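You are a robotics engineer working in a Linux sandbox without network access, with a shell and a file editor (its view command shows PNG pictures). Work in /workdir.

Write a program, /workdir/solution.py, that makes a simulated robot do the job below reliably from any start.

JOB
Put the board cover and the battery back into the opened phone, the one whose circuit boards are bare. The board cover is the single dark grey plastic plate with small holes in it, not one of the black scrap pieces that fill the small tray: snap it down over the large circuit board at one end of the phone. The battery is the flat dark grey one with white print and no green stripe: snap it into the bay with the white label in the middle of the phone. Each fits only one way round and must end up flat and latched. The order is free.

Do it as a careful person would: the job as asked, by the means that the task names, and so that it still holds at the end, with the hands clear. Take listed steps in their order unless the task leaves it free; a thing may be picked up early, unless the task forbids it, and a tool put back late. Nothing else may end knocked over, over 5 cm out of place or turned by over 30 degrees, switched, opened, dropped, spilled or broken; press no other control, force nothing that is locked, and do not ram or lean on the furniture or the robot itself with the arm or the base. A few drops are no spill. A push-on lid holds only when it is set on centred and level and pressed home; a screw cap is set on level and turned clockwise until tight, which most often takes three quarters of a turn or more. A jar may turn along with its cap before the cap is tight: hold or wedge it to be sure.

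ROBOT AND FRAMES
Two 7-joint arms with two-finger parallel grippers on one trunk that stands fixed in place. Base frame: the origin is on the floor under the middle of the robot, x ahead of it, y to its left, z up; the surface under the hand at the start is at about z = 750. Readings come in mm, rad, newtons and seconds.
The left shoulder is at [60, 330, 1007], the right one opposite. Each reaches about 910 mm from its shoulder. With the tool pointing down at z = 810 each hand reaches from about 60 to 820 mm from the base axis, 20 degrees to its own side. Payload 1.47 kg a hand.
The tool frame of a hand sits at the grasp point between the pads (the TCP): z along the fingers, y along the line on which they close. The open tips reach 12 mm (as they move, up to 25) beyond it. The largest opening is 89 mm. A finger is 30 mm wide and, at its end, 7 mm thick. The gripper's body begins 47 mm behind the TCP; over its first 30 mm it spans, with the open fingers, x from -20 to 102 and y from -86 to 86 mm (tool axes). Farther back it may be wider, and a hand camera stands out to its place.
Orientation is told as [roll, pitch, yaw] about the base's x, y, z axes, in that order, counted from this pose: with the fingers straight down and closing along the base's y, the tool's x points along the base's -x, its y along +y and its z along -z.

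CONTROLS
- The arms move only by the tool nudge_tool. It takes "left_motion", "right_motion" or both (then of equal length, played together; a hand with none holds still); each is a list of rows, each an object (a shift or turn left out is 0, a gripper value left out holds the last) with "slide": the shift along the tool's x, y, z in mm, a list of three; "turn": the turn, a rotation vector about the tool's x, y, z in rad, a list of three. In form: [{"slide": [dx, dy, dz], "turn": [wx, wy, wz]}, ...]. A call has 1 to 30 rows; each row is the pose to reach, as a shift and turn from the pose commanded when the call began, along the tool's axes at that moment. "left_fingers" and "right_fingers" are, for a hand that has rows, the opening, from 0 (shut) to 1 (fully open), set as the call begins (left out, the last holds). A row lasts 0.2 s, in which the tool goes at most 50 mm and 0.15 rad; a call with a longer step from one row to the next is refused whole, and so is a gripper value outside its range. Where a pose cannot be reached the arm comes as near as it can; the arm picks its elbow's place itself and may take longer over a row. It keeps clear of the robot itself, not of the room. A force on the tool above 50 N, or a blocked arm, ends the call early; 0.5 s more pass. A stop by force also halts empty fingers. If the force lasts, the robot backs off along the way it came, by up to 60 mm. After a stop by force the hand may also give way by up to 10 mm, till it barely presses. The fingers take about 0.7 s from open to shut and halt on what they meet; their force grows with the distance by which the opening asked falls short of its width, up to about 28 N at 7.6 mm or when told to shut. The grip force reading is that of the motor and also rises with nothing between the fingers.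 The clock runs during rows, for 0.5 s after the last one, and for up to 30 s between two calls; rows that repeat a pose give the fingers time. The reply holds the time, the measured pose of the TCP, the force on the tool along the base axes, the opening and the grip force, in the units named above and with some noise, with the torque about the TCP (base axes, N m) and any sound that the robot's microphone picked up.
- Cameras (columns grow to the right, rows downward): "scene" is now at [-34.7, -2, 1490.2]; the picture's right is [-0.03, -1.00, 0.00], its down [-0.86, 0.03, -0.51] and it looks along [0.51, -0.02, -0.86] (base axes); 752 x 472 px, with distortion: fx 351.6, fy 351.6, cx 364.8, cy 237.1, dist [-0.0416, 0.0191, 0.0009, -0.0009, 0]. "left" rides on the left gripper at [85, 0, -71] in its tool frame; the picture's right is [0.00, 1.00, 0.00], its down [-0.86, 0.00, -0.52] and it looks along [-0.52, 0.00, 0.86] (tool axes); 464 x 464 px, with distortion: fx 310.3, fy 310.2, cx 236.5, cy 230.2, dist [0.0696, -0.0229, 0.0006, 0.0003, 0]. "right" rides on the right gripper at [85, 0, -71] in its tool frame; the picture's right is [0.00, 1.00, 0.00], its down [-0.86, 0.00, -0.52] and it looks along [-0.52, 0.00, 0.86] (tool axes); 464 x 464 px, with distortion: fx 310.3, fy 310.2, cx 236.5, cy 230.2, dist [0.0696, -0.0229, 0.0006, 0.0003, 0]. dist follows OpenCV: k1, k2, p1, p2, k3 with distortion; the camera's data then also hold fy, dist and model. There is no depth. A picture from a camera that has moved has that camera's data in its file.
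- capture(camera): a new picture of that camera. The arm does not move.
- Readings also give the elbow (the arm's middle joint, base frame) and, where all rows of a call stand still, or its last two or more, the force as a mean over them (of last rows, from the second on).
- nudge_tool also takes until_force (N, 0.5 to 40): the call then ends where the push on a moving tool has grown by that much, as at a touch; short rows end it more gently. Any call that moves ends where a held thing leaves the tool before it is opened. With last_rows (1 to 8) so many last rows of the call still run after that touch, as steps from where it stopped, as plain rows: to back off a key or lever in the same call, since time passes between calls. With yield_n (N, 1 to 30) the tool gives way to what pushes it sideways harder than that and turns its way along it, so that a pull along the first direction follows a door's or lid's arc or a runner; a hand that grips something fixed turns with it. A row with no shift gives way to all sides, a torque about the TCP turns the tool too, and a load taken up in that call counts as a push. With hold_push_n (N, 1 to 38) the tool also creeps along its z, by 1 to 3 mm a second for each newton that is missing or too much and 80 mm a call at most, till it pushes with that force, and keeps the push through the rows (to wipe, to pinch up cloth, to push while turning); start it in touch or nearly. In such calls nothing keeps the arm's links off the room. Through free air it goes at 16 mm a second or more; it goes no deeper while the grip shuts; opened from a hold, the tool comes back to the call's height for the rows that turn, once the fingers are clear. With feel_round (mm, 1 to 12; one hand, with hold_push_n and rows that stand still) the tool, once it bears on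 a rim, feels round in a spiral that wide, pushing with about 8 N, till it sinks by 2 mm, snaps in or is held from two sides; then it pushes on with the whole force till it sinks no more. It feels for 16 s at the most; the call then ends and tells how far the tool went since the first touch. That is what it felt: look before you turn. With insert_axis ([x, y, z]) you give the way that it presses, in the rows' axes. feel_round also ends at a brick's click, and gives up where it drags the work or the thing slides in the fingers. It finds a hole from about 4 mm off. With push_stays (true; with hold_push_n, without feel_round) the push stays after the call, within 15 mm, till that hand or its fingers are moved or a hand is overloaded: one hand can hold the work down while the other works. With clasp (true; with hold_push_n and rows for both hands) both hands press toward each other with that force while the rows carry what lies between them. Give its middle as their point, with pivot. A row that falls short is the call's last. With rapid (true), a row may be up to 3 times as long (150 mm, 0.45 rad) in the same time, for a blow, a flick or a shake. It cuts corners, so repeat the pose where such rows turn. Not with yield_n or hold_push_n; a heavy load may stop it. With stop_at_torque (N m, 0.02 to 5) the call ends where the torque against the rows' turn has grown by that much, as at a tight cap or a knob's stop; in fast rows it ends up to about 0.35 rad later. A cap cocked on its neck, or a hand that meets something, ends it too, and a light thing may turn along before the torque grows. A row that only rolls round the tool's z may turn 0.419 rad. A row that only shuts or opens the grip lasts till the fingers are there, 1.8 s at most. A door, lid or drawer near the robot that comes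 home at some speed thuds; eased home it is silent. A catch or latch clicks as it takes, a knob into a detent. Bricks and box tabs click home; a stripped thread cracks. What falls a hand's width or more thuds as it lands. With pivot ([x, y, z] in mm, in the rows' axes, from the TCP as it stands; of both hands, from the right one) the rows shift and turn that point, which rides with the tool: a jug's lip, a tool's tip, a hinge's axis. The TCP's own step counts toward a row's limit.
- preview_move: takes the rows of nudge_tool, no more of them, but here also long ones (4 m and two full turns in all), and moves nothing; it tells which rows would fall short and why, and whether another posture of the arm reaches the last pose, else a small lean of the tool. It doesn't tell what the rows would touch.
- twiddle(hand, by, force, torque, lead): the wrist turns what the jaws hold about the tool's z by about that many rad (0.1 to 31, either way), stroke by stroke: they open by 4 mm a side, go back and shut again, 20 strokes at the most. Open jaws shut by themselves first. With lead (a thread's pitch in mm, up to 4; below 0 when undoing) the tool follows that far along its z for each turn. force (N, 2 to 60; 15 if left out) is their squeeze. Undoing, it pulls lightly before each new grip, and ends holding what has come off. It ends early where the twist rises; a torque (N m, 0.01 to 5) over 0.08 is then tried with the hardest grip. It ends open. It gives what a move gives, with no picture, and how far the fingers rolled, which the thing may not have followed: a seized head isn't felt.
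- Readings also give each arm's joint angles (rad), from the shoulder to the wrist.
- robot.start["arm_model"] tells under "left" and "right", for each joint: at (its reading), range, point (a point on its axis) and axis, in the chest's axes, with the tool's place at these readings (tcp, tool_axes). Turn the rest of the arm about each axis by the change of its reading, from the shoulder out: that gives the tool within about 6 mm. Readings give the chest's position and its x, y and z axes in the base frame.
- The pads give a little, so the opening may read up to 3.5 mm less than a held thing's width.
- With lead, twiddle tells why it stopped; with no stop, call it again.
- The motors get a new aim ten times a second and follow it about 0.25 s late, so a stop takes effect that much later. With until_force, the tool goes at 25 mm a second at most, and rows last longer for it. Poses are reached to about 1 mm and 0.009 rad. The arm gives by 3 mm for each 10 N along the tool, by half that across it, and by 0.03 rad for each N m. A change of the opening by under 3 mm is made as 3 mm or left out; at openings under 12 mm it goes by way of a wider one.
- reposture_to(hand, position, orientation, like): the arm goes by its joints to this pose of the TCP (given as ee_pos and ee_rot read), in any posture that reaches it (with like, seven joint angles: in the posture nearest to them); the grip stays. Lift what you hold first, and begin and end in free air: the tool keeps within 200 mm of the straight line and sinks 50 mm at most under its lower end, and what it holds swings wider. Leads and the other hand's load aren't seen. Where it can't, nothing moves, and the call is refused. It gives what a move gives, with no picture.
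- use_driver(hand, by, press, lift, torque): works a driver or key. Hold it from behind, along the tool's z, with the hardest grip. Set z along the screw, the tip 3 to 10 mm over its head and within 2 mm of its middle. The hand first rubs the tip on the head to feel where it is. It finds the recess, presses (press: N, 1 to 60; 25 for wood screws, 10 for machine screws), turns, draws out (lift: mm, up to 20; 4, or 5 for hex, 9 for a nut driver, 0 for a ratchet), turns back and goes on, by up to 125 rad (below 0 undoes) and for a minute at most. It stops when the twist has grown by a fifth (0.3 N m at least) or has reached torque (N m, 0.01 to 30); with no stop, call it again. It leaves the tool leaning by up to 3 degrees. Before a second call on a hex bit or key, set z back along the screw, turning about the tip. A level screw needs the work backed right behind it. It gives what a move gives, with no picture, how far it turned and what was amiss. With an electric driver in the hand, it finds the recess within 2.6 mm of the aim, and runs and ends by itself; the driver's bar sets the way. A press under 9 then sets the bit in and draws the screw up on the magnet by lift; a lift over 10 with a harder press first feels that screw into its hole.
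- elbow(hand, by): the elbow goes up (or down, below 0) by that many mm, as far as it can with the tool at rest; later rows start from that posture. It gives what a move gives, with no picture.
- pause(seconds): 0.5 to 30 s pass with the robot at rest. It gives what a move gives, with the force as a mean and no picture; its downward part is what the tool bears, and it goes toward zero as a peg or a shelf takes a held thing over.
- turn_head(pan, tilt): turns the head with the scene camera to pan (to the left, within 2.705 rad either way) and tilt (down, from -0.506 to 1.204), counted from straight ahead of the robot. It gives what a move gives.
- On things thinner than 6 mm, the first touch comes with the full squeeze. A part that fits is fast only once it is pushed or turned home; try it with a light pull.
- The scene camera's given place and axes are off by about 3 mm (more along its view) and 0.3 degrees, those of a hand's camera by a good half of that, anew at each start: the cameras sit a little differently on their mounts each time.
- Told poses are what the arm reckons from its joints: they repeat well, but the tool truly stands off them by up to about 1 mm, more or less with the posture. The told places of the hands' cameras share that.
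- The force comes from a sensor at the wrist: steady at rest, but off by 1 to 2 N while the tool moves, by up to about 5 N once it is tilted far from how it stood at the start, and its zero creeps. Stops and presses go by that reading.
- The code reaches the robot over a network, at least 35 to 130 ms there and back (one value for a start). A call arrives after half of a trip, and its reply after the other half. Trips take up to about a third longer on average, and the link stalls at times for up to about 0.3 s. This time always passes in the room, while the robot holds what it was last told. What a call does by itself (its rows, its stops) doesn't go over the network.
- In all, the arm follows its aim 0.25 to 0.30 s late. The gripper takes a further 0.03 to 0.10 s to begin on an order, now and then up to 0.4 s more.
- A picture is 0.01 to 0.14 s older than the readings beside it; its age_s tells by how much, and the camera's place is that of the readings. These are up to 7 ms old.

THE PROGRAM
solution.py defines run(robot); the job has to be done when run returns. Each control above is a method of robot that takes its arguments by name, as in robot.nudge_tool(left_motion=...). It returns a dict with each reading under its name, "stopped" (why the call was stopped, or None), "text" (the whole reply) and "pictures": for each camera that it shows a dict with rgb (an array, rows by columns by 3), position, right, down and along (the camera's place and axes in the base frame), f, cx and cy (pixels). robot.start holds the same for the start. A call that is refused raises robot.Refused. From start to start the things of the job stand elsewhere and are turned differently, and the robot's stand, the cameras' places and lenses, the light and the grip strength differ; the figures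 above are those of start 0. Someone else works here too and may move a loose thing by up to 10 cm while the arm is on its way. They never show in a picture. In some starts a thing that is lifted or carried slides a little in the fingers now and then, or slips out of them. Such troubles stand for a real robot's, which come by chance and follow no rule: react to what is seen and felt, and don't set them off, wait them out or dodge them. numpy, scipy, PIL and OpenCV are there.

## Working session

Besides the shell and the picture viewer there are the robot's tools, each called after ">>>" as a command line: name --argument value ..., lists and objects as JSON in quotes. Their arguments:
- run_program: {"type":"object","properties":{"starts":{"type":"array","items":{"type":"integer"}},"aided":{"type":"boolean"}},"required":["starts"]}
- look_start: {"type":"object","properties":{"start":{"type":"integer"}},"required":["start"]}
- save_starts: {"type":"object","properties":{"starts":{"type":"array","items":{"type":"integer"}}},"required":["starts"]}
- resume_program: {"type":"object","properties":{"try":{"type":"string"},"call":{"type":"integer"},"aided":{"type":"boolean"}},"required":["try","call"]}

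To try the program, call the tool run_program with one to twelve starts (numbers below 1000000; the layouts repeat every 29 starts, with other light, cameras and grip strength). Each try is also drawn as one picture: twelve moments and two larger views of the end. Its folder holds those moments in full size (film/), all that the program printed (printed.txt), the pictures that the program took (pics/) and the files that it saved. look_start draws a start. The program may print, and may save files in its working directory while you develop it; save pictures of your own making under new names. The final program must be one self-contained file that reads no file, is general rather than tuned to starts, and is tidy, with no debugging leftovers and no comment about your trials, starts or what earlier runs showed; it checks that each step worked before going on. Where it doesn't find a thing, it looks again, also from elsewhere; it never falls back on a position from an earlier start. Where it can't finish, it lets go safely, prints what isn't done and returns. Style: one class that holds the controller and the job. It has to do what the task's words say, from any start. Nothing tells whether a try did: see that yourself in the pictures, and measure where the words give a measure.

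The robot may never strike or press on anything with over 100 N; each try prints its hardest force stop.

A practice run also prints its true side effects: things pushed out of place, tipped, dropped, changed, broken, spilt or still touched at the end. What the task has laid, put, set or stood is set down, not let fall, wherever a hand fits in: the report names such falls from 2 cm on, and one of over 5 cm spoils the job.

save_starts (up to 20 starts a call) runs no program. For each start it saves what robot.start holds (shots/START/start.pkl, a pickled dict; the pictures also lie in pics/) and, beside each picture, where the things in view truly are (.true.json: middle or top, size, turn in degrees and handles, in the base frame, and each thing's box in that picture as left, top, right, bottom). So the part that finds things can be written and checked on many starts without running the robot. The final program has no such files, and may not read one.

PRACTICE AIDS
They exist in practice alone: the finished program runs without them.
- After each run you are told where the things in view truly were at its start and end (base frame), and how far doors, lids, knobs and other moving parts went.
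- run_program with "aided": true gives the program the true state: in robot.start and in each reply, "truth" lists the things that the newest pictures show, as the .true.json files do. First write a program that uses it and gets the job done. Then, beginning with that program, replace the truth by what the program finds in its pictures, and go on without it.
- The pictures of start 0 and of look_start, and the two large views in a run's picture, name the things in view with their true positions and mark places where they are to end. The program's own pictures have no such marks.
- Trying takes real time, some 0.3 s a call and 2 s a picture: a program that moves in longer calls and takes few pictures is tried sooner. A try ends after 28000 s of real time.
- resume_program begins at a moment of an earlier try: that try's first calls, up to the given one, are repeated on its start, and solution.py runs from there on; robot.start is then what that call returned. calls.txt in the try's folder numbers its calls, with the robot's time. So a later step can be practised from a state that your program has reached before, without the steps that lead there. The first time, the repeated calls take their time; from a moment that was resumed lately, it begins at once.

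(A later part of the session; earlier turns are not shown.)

View /workdir/runs/003_start0/film.png

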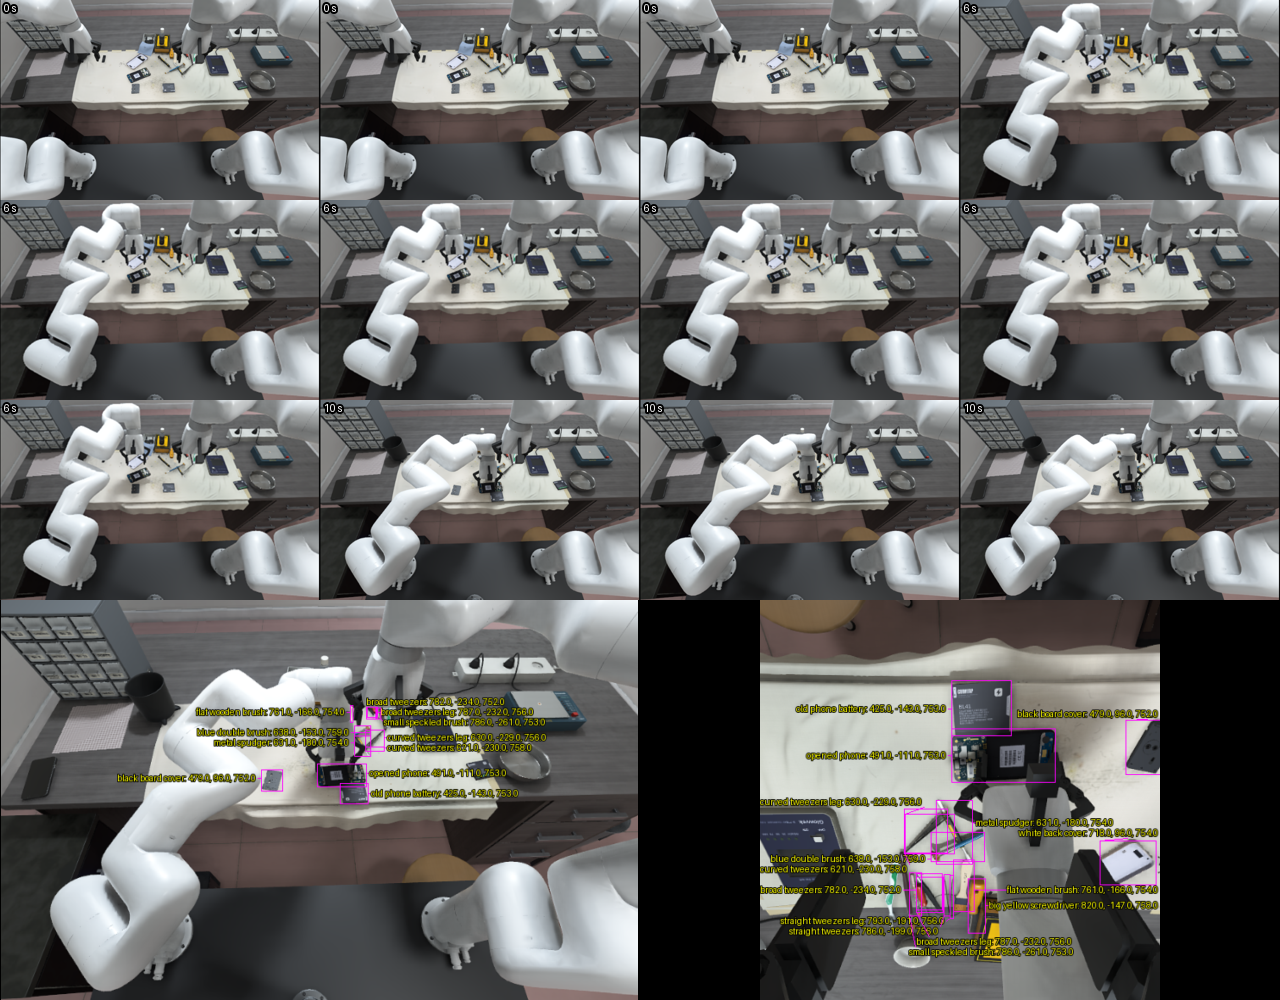

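```bash
cd /workdir; cat > /tmp/a.py <<'E'
import cv2, numpy as np,pickle
ims=[cv2.resize(cv2.imread(f'runs/003_start0/pics/{n}_left.png'),None,fx=1.5,fy=1.5,interpolation=cv2.INTER_CUBIC) for n in ['004','007','009','011']]
cv2.imwrite('v/a.png',np.vstack([np.hstack(ims[:2]),np.hstack(ims[2:])]))
r=pickle.load(open('runs/003_start0/p_hi.pkl','rb'))
print(r.keys()); print(r['text']); print(r['truth'])
E
python3 /tmp/a.py
```

```text
dict_keys(['stopped', 'text', 'taken', 'truth', 'pictures'])
taken
[{'name': 'opened phone', 'centre': [595.0, 83.0, 753.0], 'size': [142.0, 72.0, 6.0], 'yaw': 116.0, 'tilt': 0, 'foot_top_z': [750.0, 756.0]}, {'name': 'phone power key', 'centre': [642.0, 70.0, 754.0], 'handles': [[643.0, 71.0, 754.0]], 'moves': 'slides', 'axis': [-0.9, -0.44, 0.0], 'now': -0.0, 'shut_open': [0.0, 1.0]}, {'name': 'long volume key', 'centre': [649.0, 57.0, 754.0], 'handles': [[650.0, 57.0, 754.0]], 'moves': 'slides', 'axis': [-0.9, -0.44, 0.0], 'now': -0.0, 'shut_open': [0.0, 1.0]}, {'name': 'black board cover', 'centre': [490.0, 100.0, 752.0], 'size': [48.0, 70.0, 4.0], 'yaw': 90.0, 'tilt': 0, 'foot_top_z': [750.0, 754.0]}, {'name': 'white back cover', 'centre': [718.0, 96.0, 754.0], 'size': [146.0, 76.0, 8.0], 'yaw': 136.0, 'tilt': 180, 'foot_top_z': [750.0, 758.0]}, {'name': 'tiny black screw', 'centre': [683.0, 178.0, 751.0], 'size': [3.0, 2.0, 4.0], 'yaw': -32.0, 'tilt': 81, 'foot_top_z': [749.0, 753.0]}, {'name': 'tiny black screw', 'centre': [692.0, 185.0, 751.0], 'size': [3.0, 2.0, 4.0], 'yaw': 70.0, 'tilt': 81, 'foot_top_z': [749.0, 753.0]}, {'name': 'tiny black screw', 'centre': [699.0, 185.0, 751.0], 'size': [3.0, 2.0, 4.0], 'yaw': -105.0, 'tilt': 81, 'foot_top_z': [749.0, 753.0]}, {'name': 'tiny black screw', 'centre': [703.0, 192.0, 751.0], 'size':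 [3.0, 2.0, 4.0], 'yaw': -45.0, 'tilt': 81, 'foot_top_z': [749.0, 753.0]}, {'name': 'precision screwdriver', 'centre': [694.0, -93.0, 757.0], 'size': [128.0, 14.0, 14.0], 'yaw': -144.0, 'tilt': 1, 'foot_top_z': [749.0, 765.0]}, {'name': 'screwdriver swivel', 'centre': [750.0, -52.0, 758.0], 'moves': 'turns', 'axis': [-0.81, -0.59, -0.02], 'pivot': [753.0, -51.0, 758.0], 'now': 0.0, 'shut_open': [0.0, 360.0]}, {'name': 'old phone battery', 'centre': [490.0, -100.0, 753.0], 'size': [73.0, 64.0, 5.0], 'yaw': 90.0, 'tilt': 0, 'foot_top_z': [750.0, 755.0]}, {'name': 'blue wiping cloth', 'centre': [826.0, 34.0, 770.0], 'corners': [[889.0, 63.0, 782.0], [803.0, 100.0, 751.0], [766.0, 3.0, 751.0], [855.0, -33.0, 782.0]], 'top_z': 785.0, 'own_corners': [[803.0, 100.0, 751.0], [766.0, 3.0, 751.0], [855.0, -33.0, 782.0], [889.0, 63.0, 782.0]], 'lies_open': 0.94}, {'name': 'blue double brush', 'centre': [638.0, -153.0, 759.0], 'size': [152.0, 27.0, 8.0], 'yaw': -63.0, 'tilt': 6, 'foot_top_z': [748.0, 770.0]}, {'name': 'alcohol bottle', 'centre': [839.0, -75.0, 850.0], 'size': [35.0, 35.0, 113.0], 'yaw': -90.0, 'tilt': 0, 'foot_top_z': [794.0, 907.0]}, {'name': 'metal spudger', 'centre': [631.0, -180.0, 754.0], 'size': [146.0, 11.0, 6.0], 'yaw': -158.0, 'tilt': 1, 'foot_top_z': [749.0, 758.0]}]
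```

View /workdir/v/a.png

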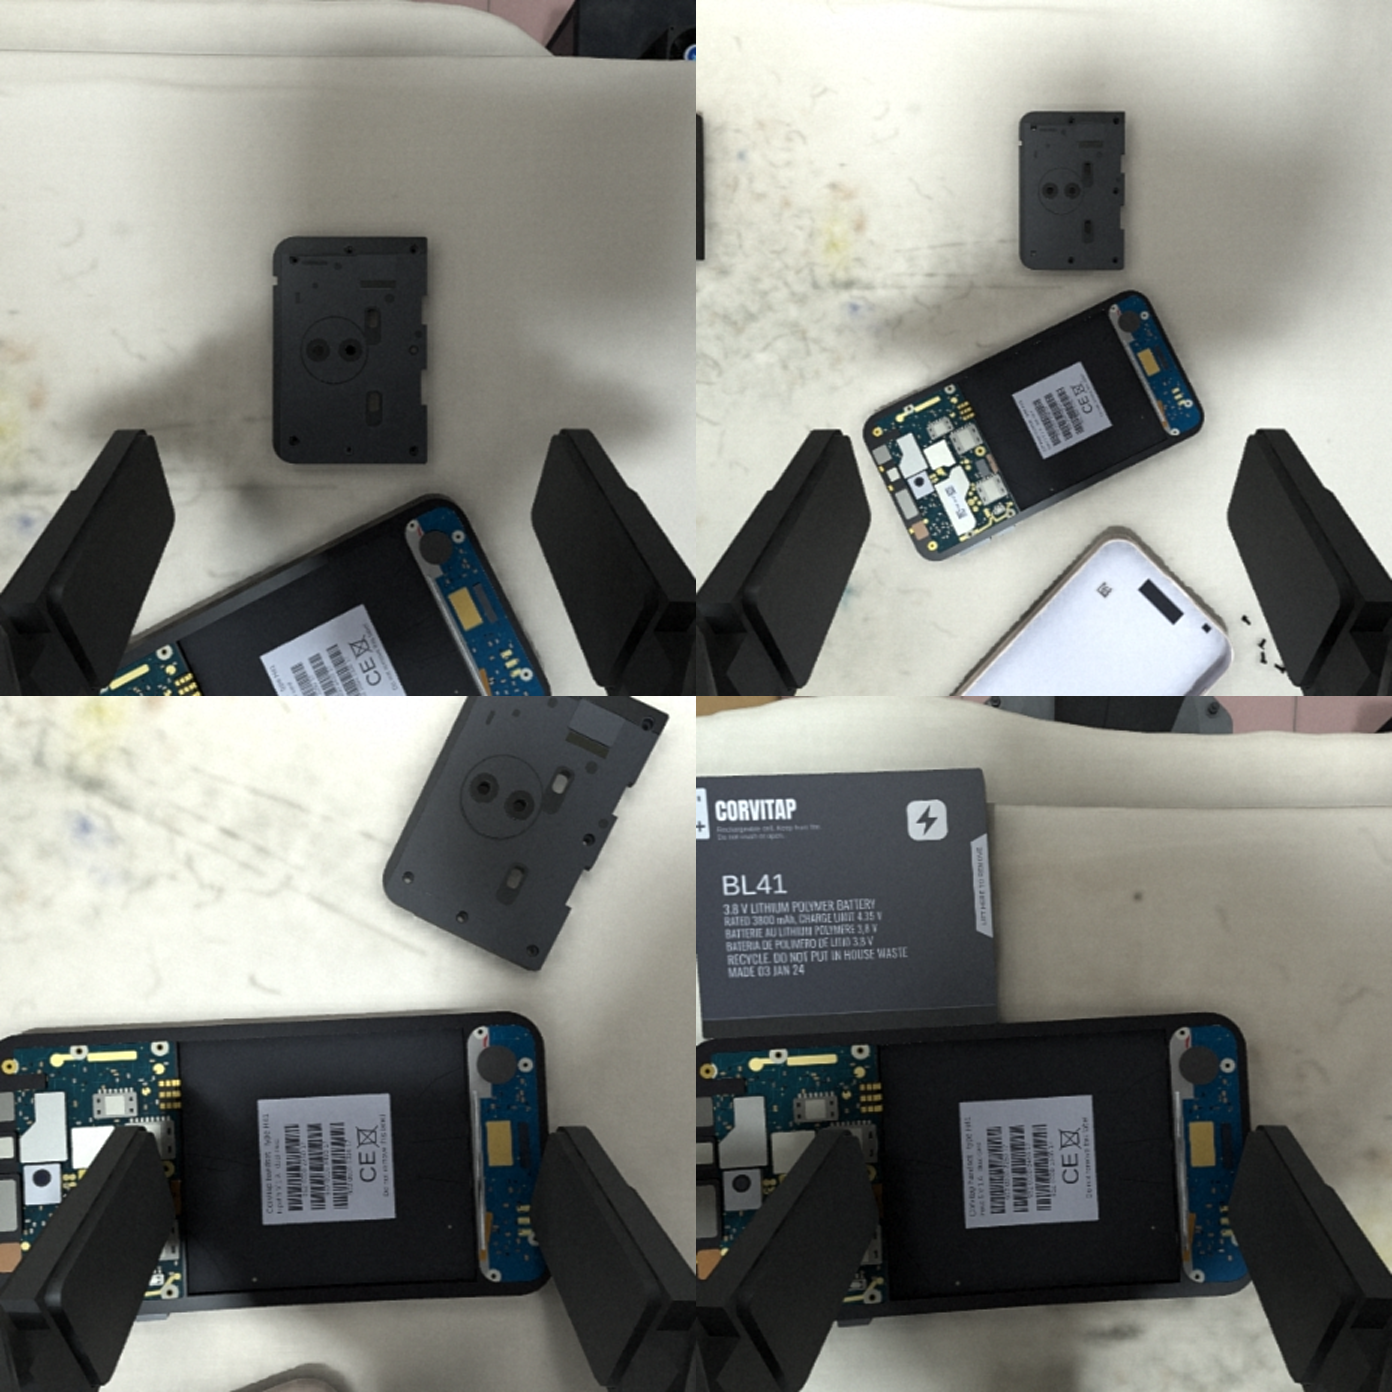

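```bash
cd /workdir; cat > lib0.py <<'E'
import numpy as np, cv2, pickle
from scipy.spatial.transform import Rotation as Rot
R0=np.diag([-1.,1.,-1.])
def rot_of(rpy): return Rot.from_euler('xyz',rpy).as_matrix()@R0
def down(yaw,pitch=0.): return Rot.from_euler('z',yaw).as_matrix()@Rot.from_euler('y',pitch).as_matrix()@R0
class B:
    def __init__(s,robot):
        s.r=robot; s.last=robot.start; s.n=0
        s.cmd={h:s.pose(h) for h in('left','right')}
    def pose(s,h): return np.array(s.last[h+'_ee_pos']),rot_of(s.last[h+'_ee_rot'])
    def move(s,h,p,R=None,fingers=None,step=40.,hold=0,verbose=False,**kw):
        p0,Ra=s.cmd[h]
        if R is None: R=Ra
        d=Ra.T@(np.array(p,float)-p0); w=Rot.from_matrix(Ra.T@R).as_rotvec()
        n=int(max(1,np.ceil(np.linalg.norm(d)/step),np.ceil(np.linalg.norm(w)/0.14)))
        rows=[{'slide':list(d*(i+1)/n),'turn':list(w*(i+1)/n)} for i in range(n)]
        rows+=[rows[-1]]*hold
        a={h+'_motion':rows}
        if fingers is not None: a[h+'_fingers']=fingers
        s.last=s.r.nudge_tool(**a,**kw)
        short=np.linalg.norm(s.pose(h)[0]-p)>2.5 or Rot.from_matrix(s.pose(h)[1].T@R).magnitude()>0.02
        s.cmd[h]=(np.array(p,float),R) if not (s.last['stopped'] or short) else s.pose(h)
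        extra={k:v for k,v in s.last.items() if not k.startswith(('left','right','chest','head','text','truth','pictures','clock','stopped'))}
        print('move',h,np.round(p,1),'->',s.last[h+'_ee_pos'],s.last[h+'_ee_rot'],'F',s.last[h+'_force'],'T',s.last[h+'_wrist_torque'],'w',s.last[h+'_grip_width'],s.last[h+'_grasp_force'],'j7',s.last[h+'_joint angles'][6],s.last['stopped'],'SHORT' if short else '',extra)
        if verbose: print(s.last['text'])
        return s.last
    def snap(s,cam,name):
        r=s.r.capture(camera=cam)
        r['readings']={k:v for k,v in s.last.items() if k not in('pictures','truth')}
        pickle.dump(r,open(f'{name}.pkl','wb'))
        return r
E
cat > /tmp/body.py <<'E'
def run(robot):
    b=B(robot)
    T={t['name']:t for t in robot.start['truth']}
    tilt0=np.arctan2(0.5175,0.8557)
    b.move('right',[350,-400,1000])
    def camat(h,xy,dist,yaw,tilt,name):
        R=down(yaw,tilt)
        along=R@np.array([-0.5175,0,0.8557])
        cam=np.array([xy[0],xy[1],754])-along*dist
        p=cam-R@np.array([85,0,-71.])
        assert p[2]>778,p
        r=b.move(h,p,R,hold=2)
        b.snap(h,name)
        return r
    c=T['black board cover']['centre']; ph=T['opened phone']['centre']; ba=T['old phone battery']['centre']
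    k=0
    for yawd in [20,65,110,155,200,245,290]:
        yaw=np.radians(yawd)
        tl=0.0 if yawd in (20,65,155,245,290) else 0.3
        camat('left',ph,150,yaw,tl,f'p{yawd}')
        camat('left',c,140,yaw,tl,f'c{yawd}')
    for yawd in [270,180,90,10]:
        yaw=np.radians(yawd)
        camat('left',ba,140,yaw,0.2,f'b{yawd}')
    camat('left',ba,140,0.3,tilt0,f'btop')
    camat('left',c,135,0.3,tilt0,f'ctop')
    camat('left',np.array(ph)+[15,0,0],150,0.1,tilt0,f'ptop')
E
cat lib0.py /tmp/body.py > solution.py
```

```text
(no output)
```

>>> run_program --starts '[7]' --aided true

```text
start 7: the program ran to its end; ended at 49 s after 43 calls; force stops 0; side effects: none; picture: runs/004_start7/film.png
truly, at the start (base frame, mm): opened phone middle [568.0, 115.0, 753.0], turned -92.0 degrees; old phone battery middle [490.0, -50.0, 753.0], turned 90.0 degrees; metal spudger middle [631.0, -130.0, 754.0], turned -158.0 degrees; black board cover middle [490.0, 150.0, 752.0], turned 90.0 degrees; blue double brush middle [638.0, -103.0, 759.0], turned -63.0 degrees; curved tweezers leg middle [631.0, -179.0, 756.0], turned to -0.0 degrees (shut 0.0, open 6.0); curved tweezers middle [621.0, -180.0, 758.0], turned 138.0 degrees; long volume key middle [533.0, 164.0, 754.0], slid to -0.0 (shut 0.0, open 1.0); precision screwdriver middle [694.0, -43.0, 757.0], turned -144.0 degrees; charger switch middle [625.0, -349.0, 770.0], slid to 0.0 (shut 0.0, open 14.0); screwdriver swivel middle [750.0, -2.0, 758.0], turned to 0.0 degrees (shut 0.0, open 360.0); bottle cap middle [839.0, -25.0, 901.0], turned -90.0 degrees; flat wooden brush middle [761.0, -116.0, 754.0], turned -7.0 degrees; big yellow screwdriver middle [820.0, -97.0,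 758.0], turned -6.0 degrees; alcohol bottle middle [839.0, -25.0, 850.0], turned -90.0 degrees; straight tweezers leg middle [793.0, -141.0, 756.0], turned to -0.0 degrees (shut 0.0, open 8.0)
truly, at the end (base frame, mm): opened phone middle [568.0, 115.0, 753.0], turned -92.0 degrees; phone power key middle [532.0, 148.0, 754.0], slid to -0.0 (shut 0.0, open 1.0); long volume key middle [533.0, 164.0, 754.0], slid to -0.0 (shut 0.0, open 1.0); white back cover middle [718.0, 146.0, 754.0], turned 136.0 degrees; black board cover middle [490.0, 150.0, 752.0], turned 90.0 degrees; precision screwdriver middle [694.0, -43.0, 757.0], turned -144.0 degrees; blue wiping cloth middle [826.0, 84.0, 770.0], its own corners [[803.0, 150.0, 751.0], [766.0, 53.0, 751.0], [855.0, 17.0, 782.0], [889.0, 113.0, 782.0]], 94% lying open; old phone battery middle [490.0, -50.0, 753.0], turned 90.0 degrees; blue double brush middle [638.0, -103.0, 759.0], turned -63.0 degrees; metal spudger middle [631.0, -130.0, 754.0], turned -158.0 degrees; alcohol bottle middle [839.0, -25.0, 850.0], turned -90.0 degrees; big yellow screwdriver middle [820.0, -97.0, 758.0], turned -6.0 degrees; scrap board cover middle [885.0, 65.0, 762.0], turned 16.0 degrees; scrap speaker frame middle [887.0, 68.0, 766.0], turned -76.0 degrees; flat wooden brush middle [761.0, -116.0, 754.0], turned -7.0 degrees; bottle cap middle [839.0, -25.0, 901.0], turned -90.0 degrees
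truly, parts that move: curved tweezers leg turns from 0 (shut) to 6 (open) degrees: -0 at the start, -0 to -0 on the way, -0 at the end; long volume key slides from 0 (shut) to 1 (open) mm: -0 at the start, -0 to -0 on the way, -0 at the end; charger switch slides from 0 (shut) to 14 (open) mm: 0 at the start, 0 to 0 on the way, 0 at the end; screwdriver swivel turns from 0 (shut) to 360 (open) degrees: 0 at the start, 0 to 0 on the way, 0 at the end; straight tweezers leg turns from 0 (shut) to 8 (open) degrees: -0 at the start, -0 to -0 on the way, -0 at the end; phone power key slides from 0 (shut) to 1 (open) mm: -0 at the start, -0 to -0 on the way, -0 at the end; broad tweezers leg turns from 0 (shut) to 4 (open) degrees: -0 at the start, -0 to -0 on the way, -0 at the end
5, 137.9, 807.1] [-0.002, 0.302, 1.918] F [-0.4, -0.5, -0.3] T [0.04, -0.05, 0.03] w 88.8 0.1 j7 -1.618 None  {}
move left [481.  174.8 796.9] -> [480.6, 174.9, 796.7] [-0.002, 0.302, 1.918] F [-0.2, -0.4, -0.2] T [0.03, -0.03, 0.03] w 88.8 0.0 j7 -1.684 None  {}
move left [561.3 118.1 811.4] -> [561.0, 118.4, 811.5] [0.004, -0.002, 2.702] F [-0.5, -0.4, -0.5] T [0.06, -0.06, 0.0] w 88.8 0.0 j7 -0.52 None  {}
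move left [478.6 155.3 802.8] -> [477.9, 156.0, 802.2] [0.0, -0.002, 2.704] F [-0.2, 0.0, -0.5] T [0.0, -0.02, 0.0] w 88.8 0.1 j7 -0.552 None  {}
move left [545.5 106.8 806.6] -> [545.3, 106.5, 806.5] [-0.001, 0.302, -2.794] F [-0.7, -0.5, -0.4] T [0.07, -0.1, 0.01] w 88.8 0.1 j7 0.262 None  {}
move left [465.2 141.  796.9] -> [464.5, 141.7, 797.1] [-0.001, 0.302, -2.796] F [-0.3, -0.5, -0.3] T [0.08, -0.05, 0.01] w 88.8 0.1 j7 0.213 None  {}
move left [564.9 108.3 811.4] -> [564.3, 108.5, 811.1] [0.002, 0.002, -2.007] F [-0.6, -0.3, -0.2] T [0.02, -0.08, 0.0] w 88.8 0.1 j7 0.951 None  {}
move left [484.7 138.6 802.8] -> [484.3, 139.1, 802.7] [0.004, 0.002, -2.007] F [0.0, -0.7, -0.5] T [0.09, 0.01, -0.01] w 88.8 0.1 j7 0.881 None  {}
move left [570.5 108.1 811.4] -> [570.1, 108.0, 811.3] [-0.001, -0.002, -1.225] F [-0.4, -0.3, -0.5] T [0.03, -0.05, 0.0] w 88.8 0.0 j7 1.698 None  {}
move left [494.3 138.2 802.8] -> [494.2, 138.9, 802.7] [-0.001, -0.002, -1.225] F [0.2, -0.4, -0.4] T [0.05, 0.03, 0.0] w 88.8 0.1 j7 1.611 None  {}
move left [490.  -72.  799.3] -> [489.4, -72.1, 799.5] [-0.002, 0.203, -1.573] F [-0.2, -0.6, -0.3] T [0.09, -0.02, -0.01] w 88.8 0.1 j7 1.878 None  {}
move left [468.  -50.  799.3] -> [467.9, -49.7, 799.2] [0.0, 0.197, -3.14] F [0.1, -0.4, -0.2] T [0.06, 0.0, 0.01] w 88.8 0.1 j7 0.274 None  {}
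move left [490.  -28.  799.3] -> [489.5, -27.4, 799.2] [-0.002, 0.201, 1.571] F [-0.2, -0.5, -0.3] T [0.05, -0.02, 0.02] w 88.8 0.0 j7 -1.449 None  {}
move left [511.7 -46.2 799.3] -> [511.7, -45.7, 799.3] [-0.003, 0.197, 0.176] F [-0.1, -0.2, 0.0] T [0.03, 0.0, -0.02] w 88.8 0.0 j7 -2.588 None  {}
move left [524.4 -39.4 789.3] -> [524.4, -39.1, 789.6] [-0.004, 0.544, 0.297] F [0.3, -0.4, 0.0] T [0.04, 0.05, -0.03] w 88.8 0.0 j7 -2.552 None  {}
move left [524.4 160.6 784.3] -> [523.9, 161.3, 783.9] [-0.004, 0.544, 0.298] F [0.3, -0.4, -0.3] T [0.04, 0.06, -0.03] w 88.8 0.1 j7 -2.913 None  {}
move left [618.8 118.6 799.3] -> [618.7, 118.8, 798.7] [0.002, 0.541, 0.105] F [0.7, -0.4, 0.0] T [0.05, 0.1, -0.05] w 88.8 0.0 j7 -2.819 None  {}
```

```bash
cd /workdir; cat > dev.py <<'E'
import cv2, numpy as np, pickle, glob, os, json
def load(p):
    r=pickle.load(open(p,'rb'))
    return list(r['pictures'].values())[0]
def project(pic,P):
    P=np.asarray(P,float)
    d=P-np.array(pic['position'])
    x=d@np.array(pic['right']); y=d@np.array(pic['down']); z=d@np.array(pic['along'])
    x=x/z;y=y/z
    k1,k2,p1,p2,k3=pic['dist']
    r2=x*x+y*y; g=1+k1*r2+k2*r2*r2+k3*r2**3
    u=x*g+2*p1*x*y+p2*(r2+2*x*x); v=y*g+p1*(r2+2*y*y)+2*p2*x*y
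    return np.stack([pic['f']*u+pic['cx'],pic['fy']*v+pic['cy']],-1)
def ortho(pic,c,yaw,z,sx,sy,res,interp=cv2.INTER_CUBIC):
    xs=np.arange(-sx/2,sx/2+1e-6,res); ys=-np.arange(-sy/2,sy/2+1e-6,res)
    X,Y=np.meshgrid(xs,ys); co,si=np.cos(yaw),np.sin(yaw)
    P=np.stack([c[0]+co*X-si*Y,c[1]+si*X+co*Y,np.full_like(X,z)],-1)
    uv=project(pic,P).astype(np.float32)
    return cv2.remap(pic['rgb'],uv[...,0],uv[...,1],interp)
def save(n,im): cv2.imwrite(n,im[...,::-1] if im.ndim==3 else im)
def gam(im,g=0.6): return (255*(im/255.)**g).astype(np.uint8)
def grid(ims,n):
    ims=list(ims)
    while len(ims)%n: ims.append(ims[0]*0)
    return np.vstack([np.hstack(ims[i:i+n]) for i in range(0,len(ims),n)])
E
cat > /tmp/a.py <<'E'
import sys; sys.path.insert(0,'/workdir')
from dev import *
d='runs/004_start7/'
ims=[gam(load(d+f'p{y}.pkl')['rgb']) for y in [20,65,110,155,200,245,290,'top']]+[gam(load(d+'btop.pkl')['rgb'])]
save('v/a.png',grid(ims,3))
ims=[gam(ortho(load(d+f'p{y}.pkl'),(568,115),np.radians(-92),756,160,90,0.22)) for y in [20,65,110,155,200,245,290,'top']]
save('v/b.png',grid(ims,2))
E
python3 /tmp/a.py
```

```text
(no output)
```

View /workdir/v/a.png

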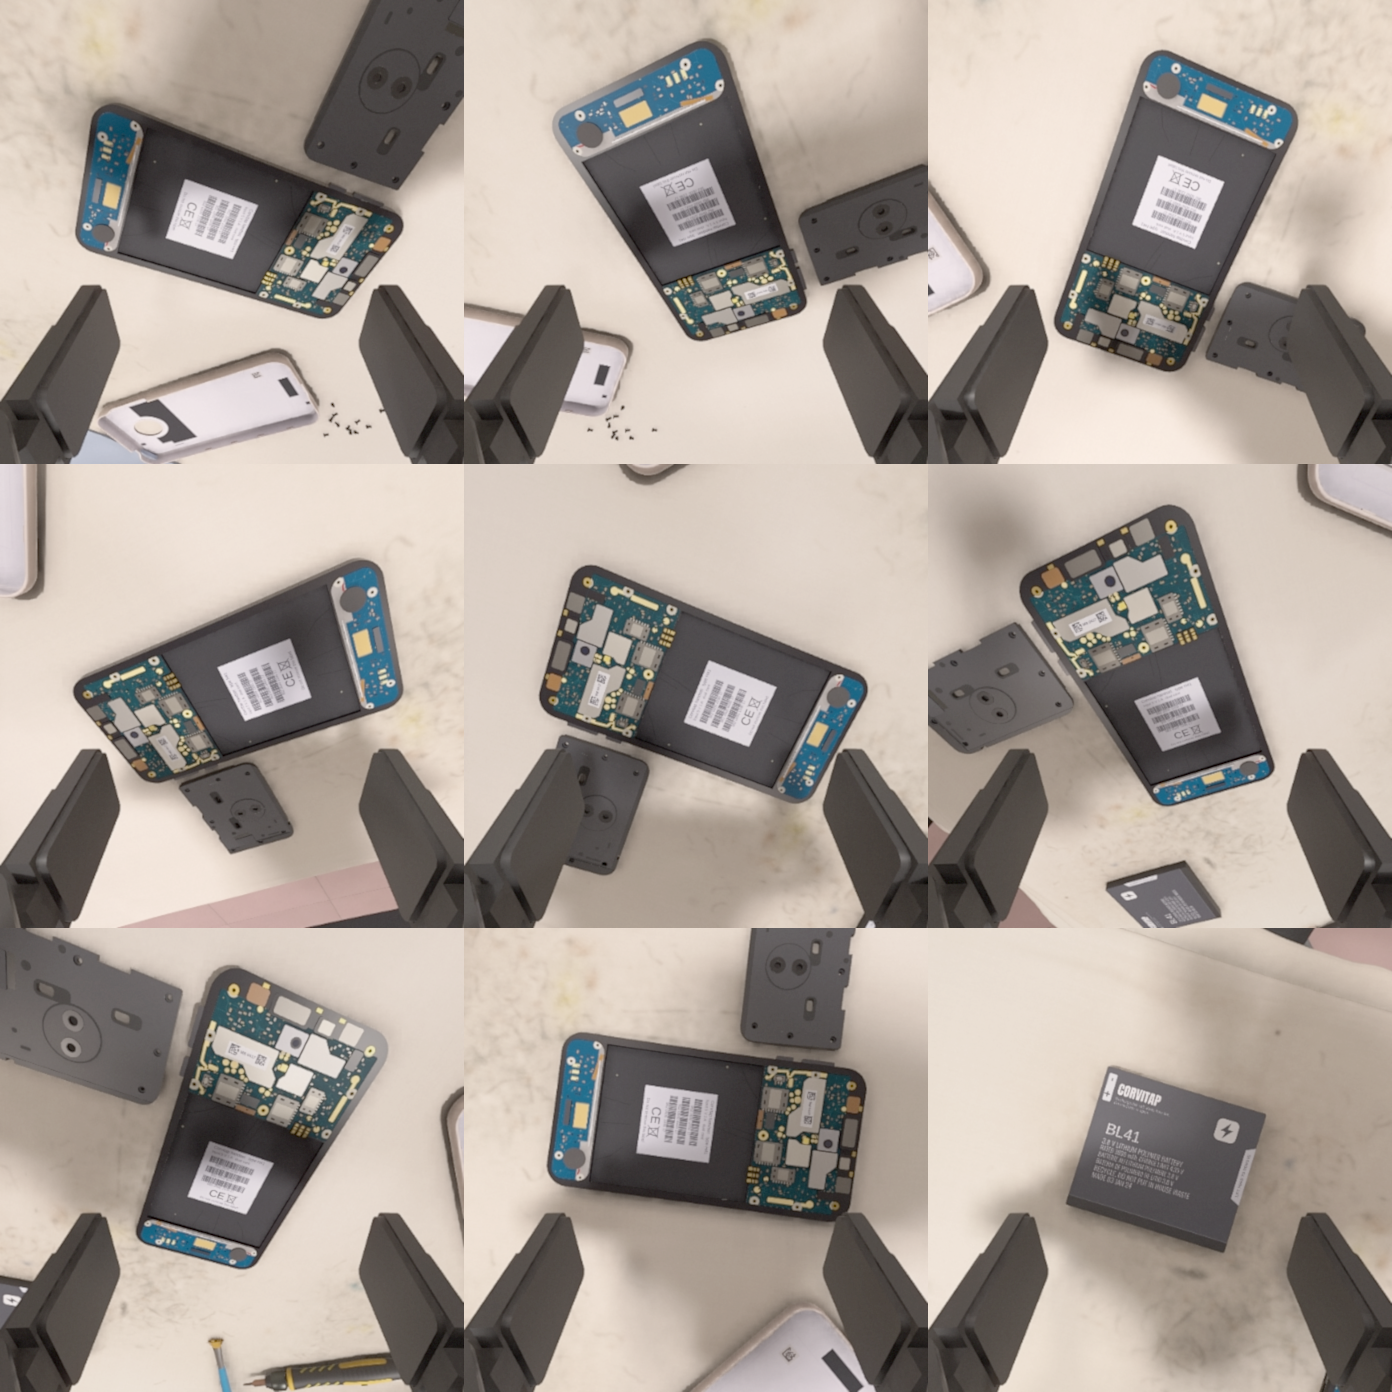

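View /workdir/v/b.png

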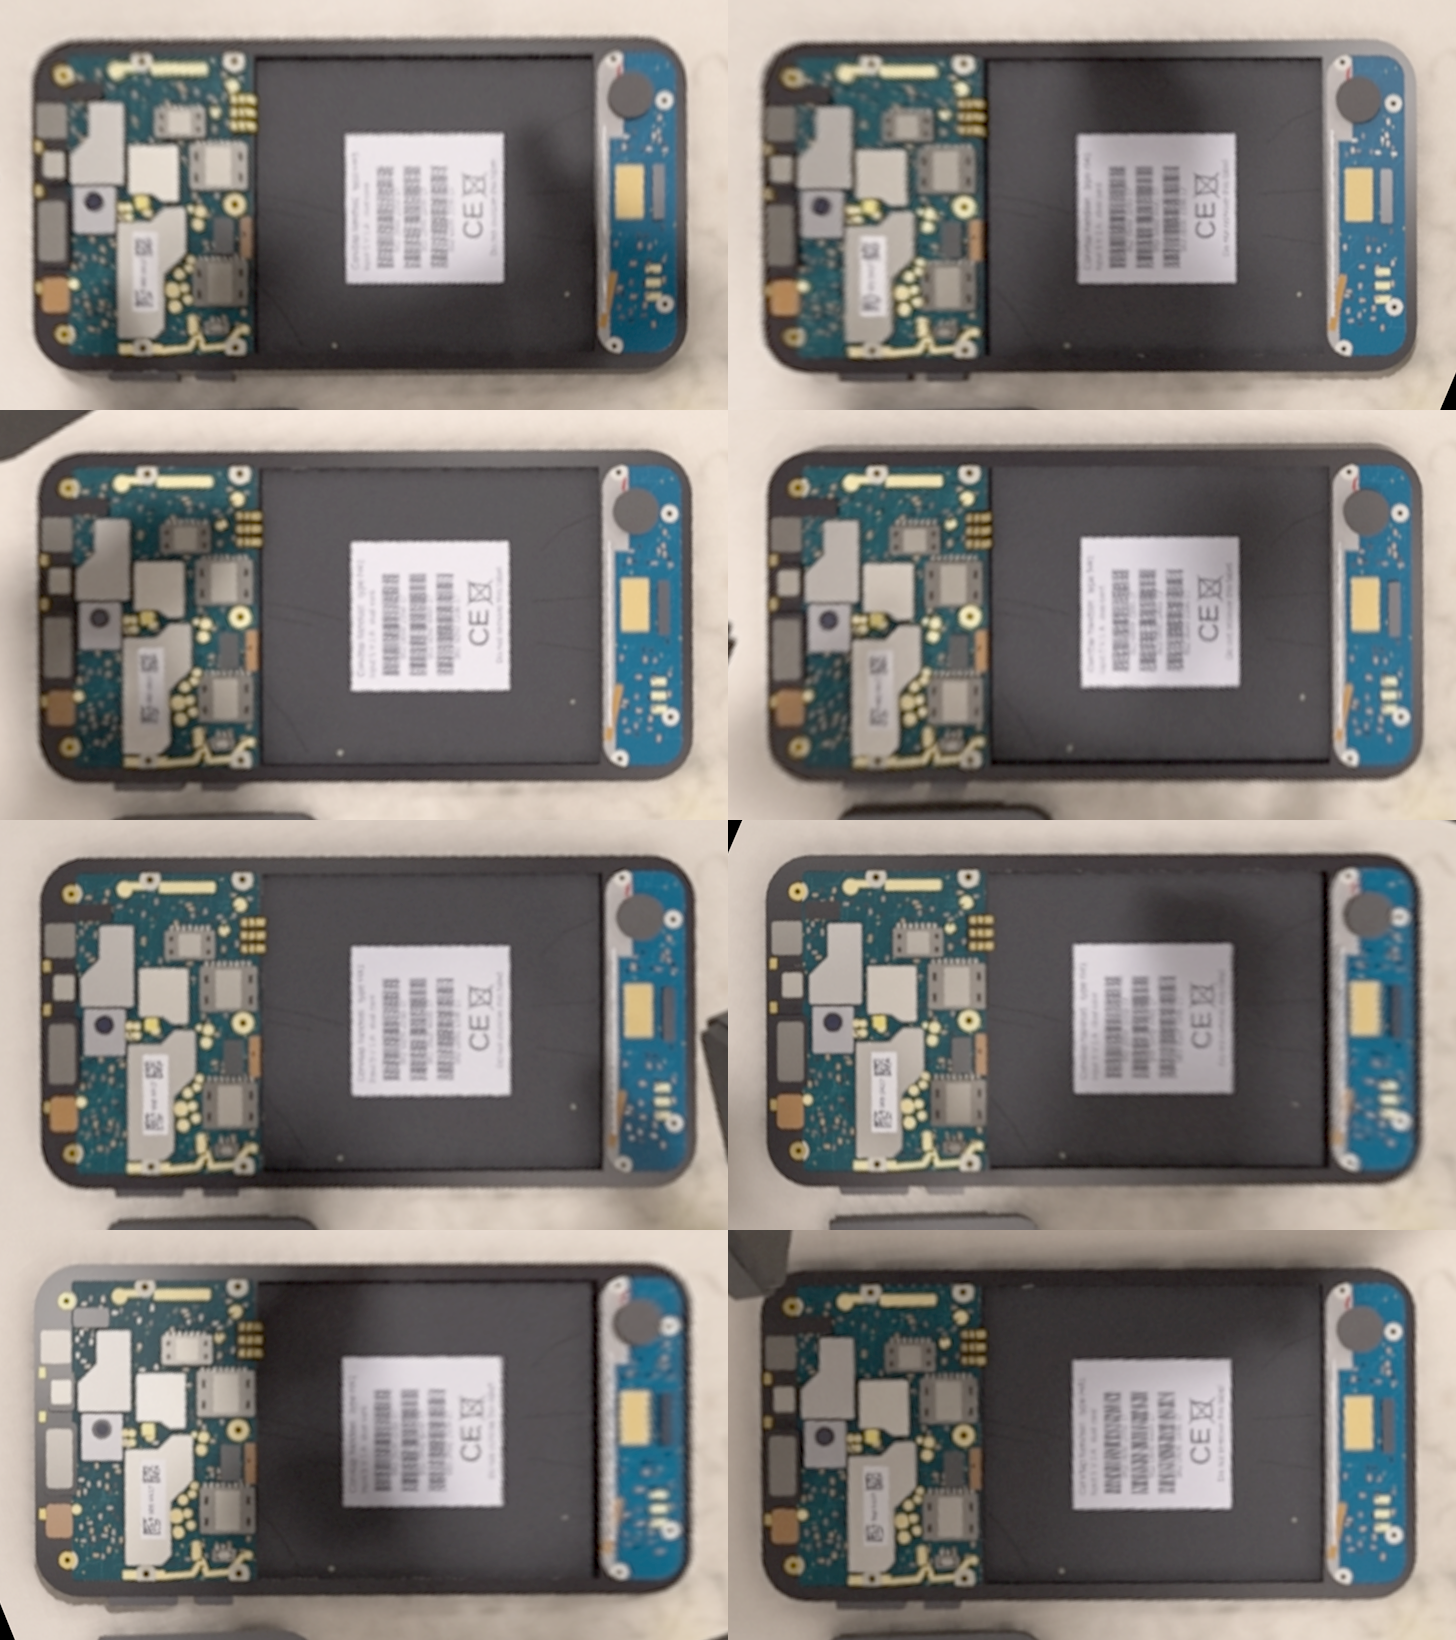

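```bash
cd /workdir; cat > /tmp/a.py <<'E'
import sys; sys.path.insert(0,'/workdir')
from dev import *
d='runs/004_start7/'
ims=[gam(ortho(load(d+f'c{y}.pkl'),(490,150),np.radians(90),754,64,86,0.18),0.5) for y in [20,65,110,155,200,245,290,'top']]
save('v/a.png',grid(ims,4))
ims=[gam(ortho(load(d+f'b{y}.pkl'),(490,-50),np.radians(90),755,90,80,0.18)) for y in [270,180,90,10,'top']]
save('v/b.png',grid(ims,3))
E
python3 /tmp/a.py
```

```text
(no output)
```

View /workdir/v/a.png

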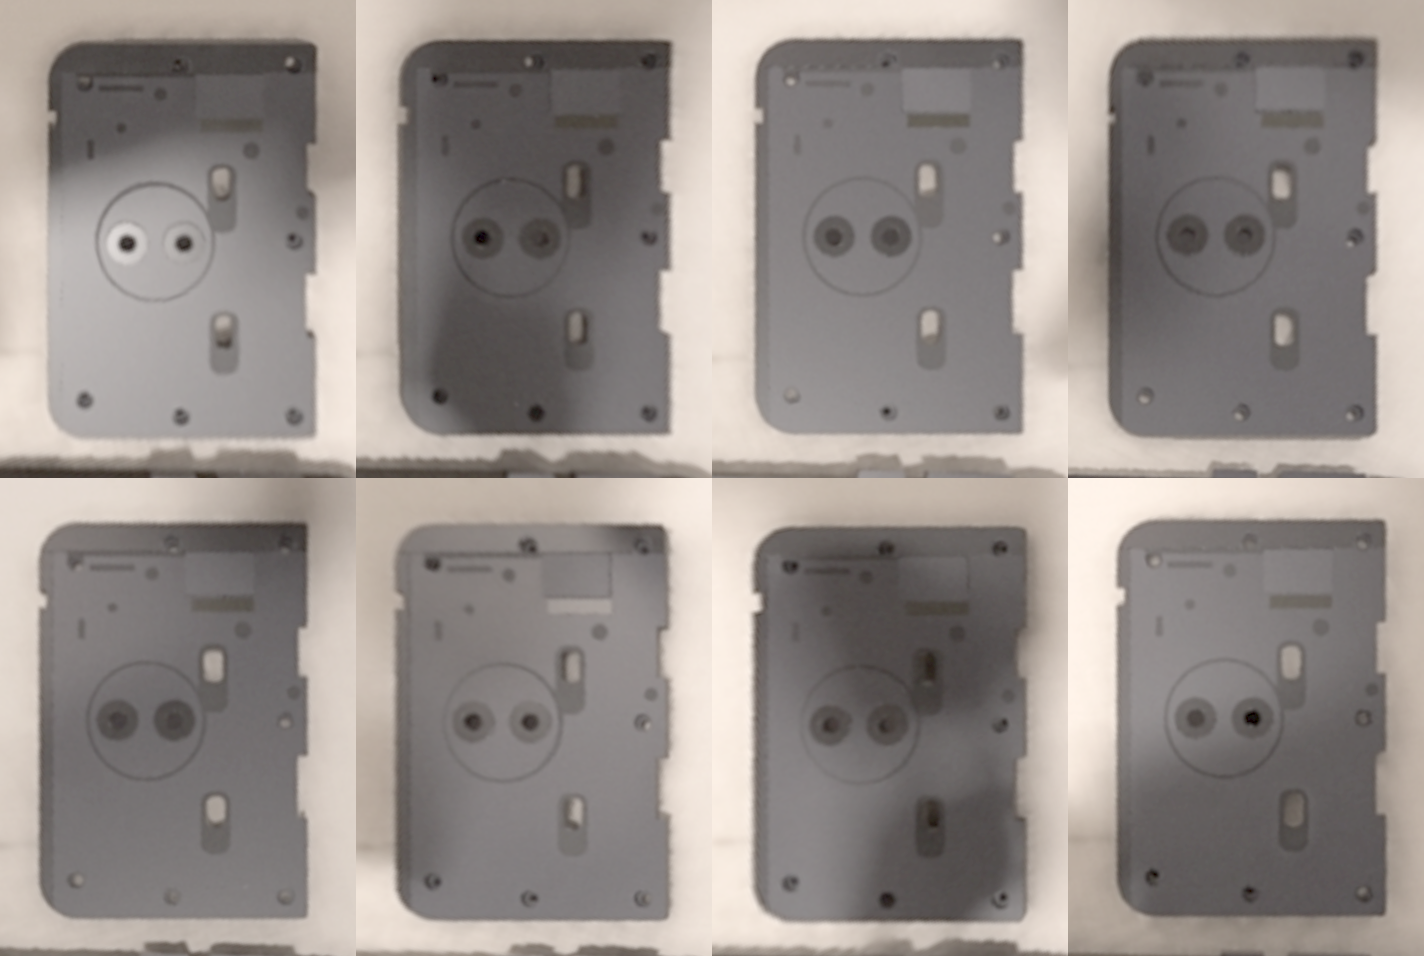

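View /workdir/v/b.png

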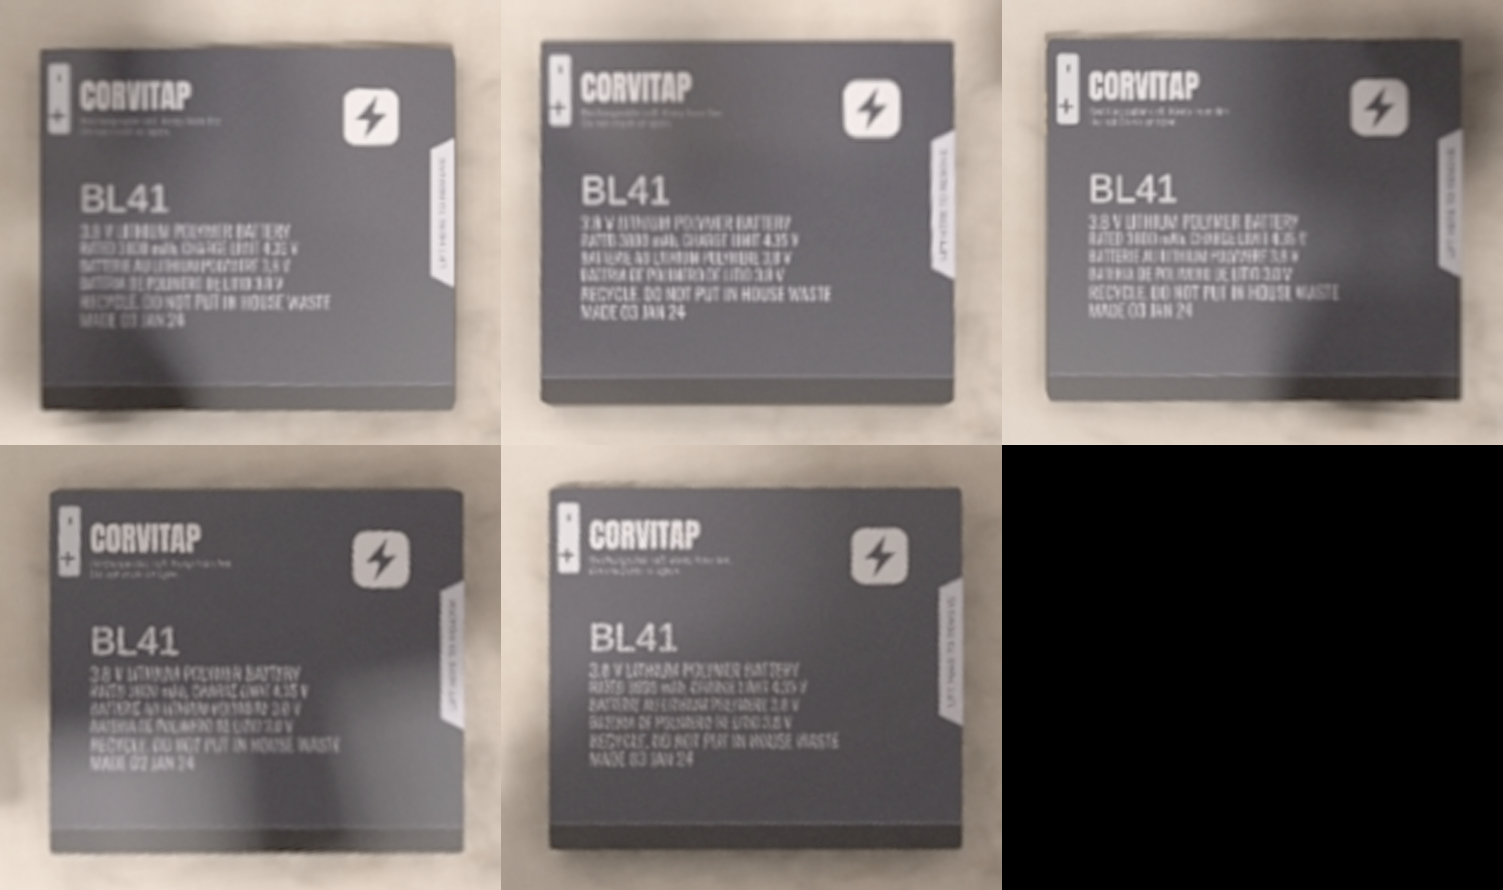

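```bash
cd /workdir; cat > /tmp/body.py <<'E'
def run(robot):
    b=B(robot)
    T={t['name']:t for t in robot.start['truth']}
    b.move('right',[350,-400,1000])
    R=down(0.3)
    b.move('left',[520,300,790],R)
    for f in [1.0,0.85,0.75,0.65,0.55,0.4,0.2,0.0]:
        b.move('left',[520,300,780],R,fingers=f,hold=4)
        r=b.move('left',[520,300,755],R,step=2,until_force=3)
        r=robot.pause(seconds=0.5); b.last=r
        print('TOUCH',f,r['left_grip_width'],r['left_ee_pos'],r['left_force'],r.get('left_mean force'))
        if f==1.0: print(r['text'])
        b.move('left',[520,300,780],R)
    b.snap('left','closed')
    c=T['black board cover']['centre']
    b.move('left',[c[0],c[1],790],down(0.0),fingers=0.68,hold=3)
    b.snap('left','pre')
    r=b.move('left',[c[0],c[1],760],step=2,until_force=3)
    p=b.pose('left')[0]
    b.move('left',[c[0],c[1],p[2]+2.5],hold=2)
    b.snap('left','down')
    b.move('left',[c[0],c[1],p[2]+2.5],fingers=0,hold=5,verbose=True)
    b.snap('left','grip')
    b.move('left',[c[0],c[1],p[2]+20],step=10,hold=2,verbose=True)
    b.snap('left','lift')
E
cat lib0.py /tmp/body.py > solution.py
```

```text
(no output)
```

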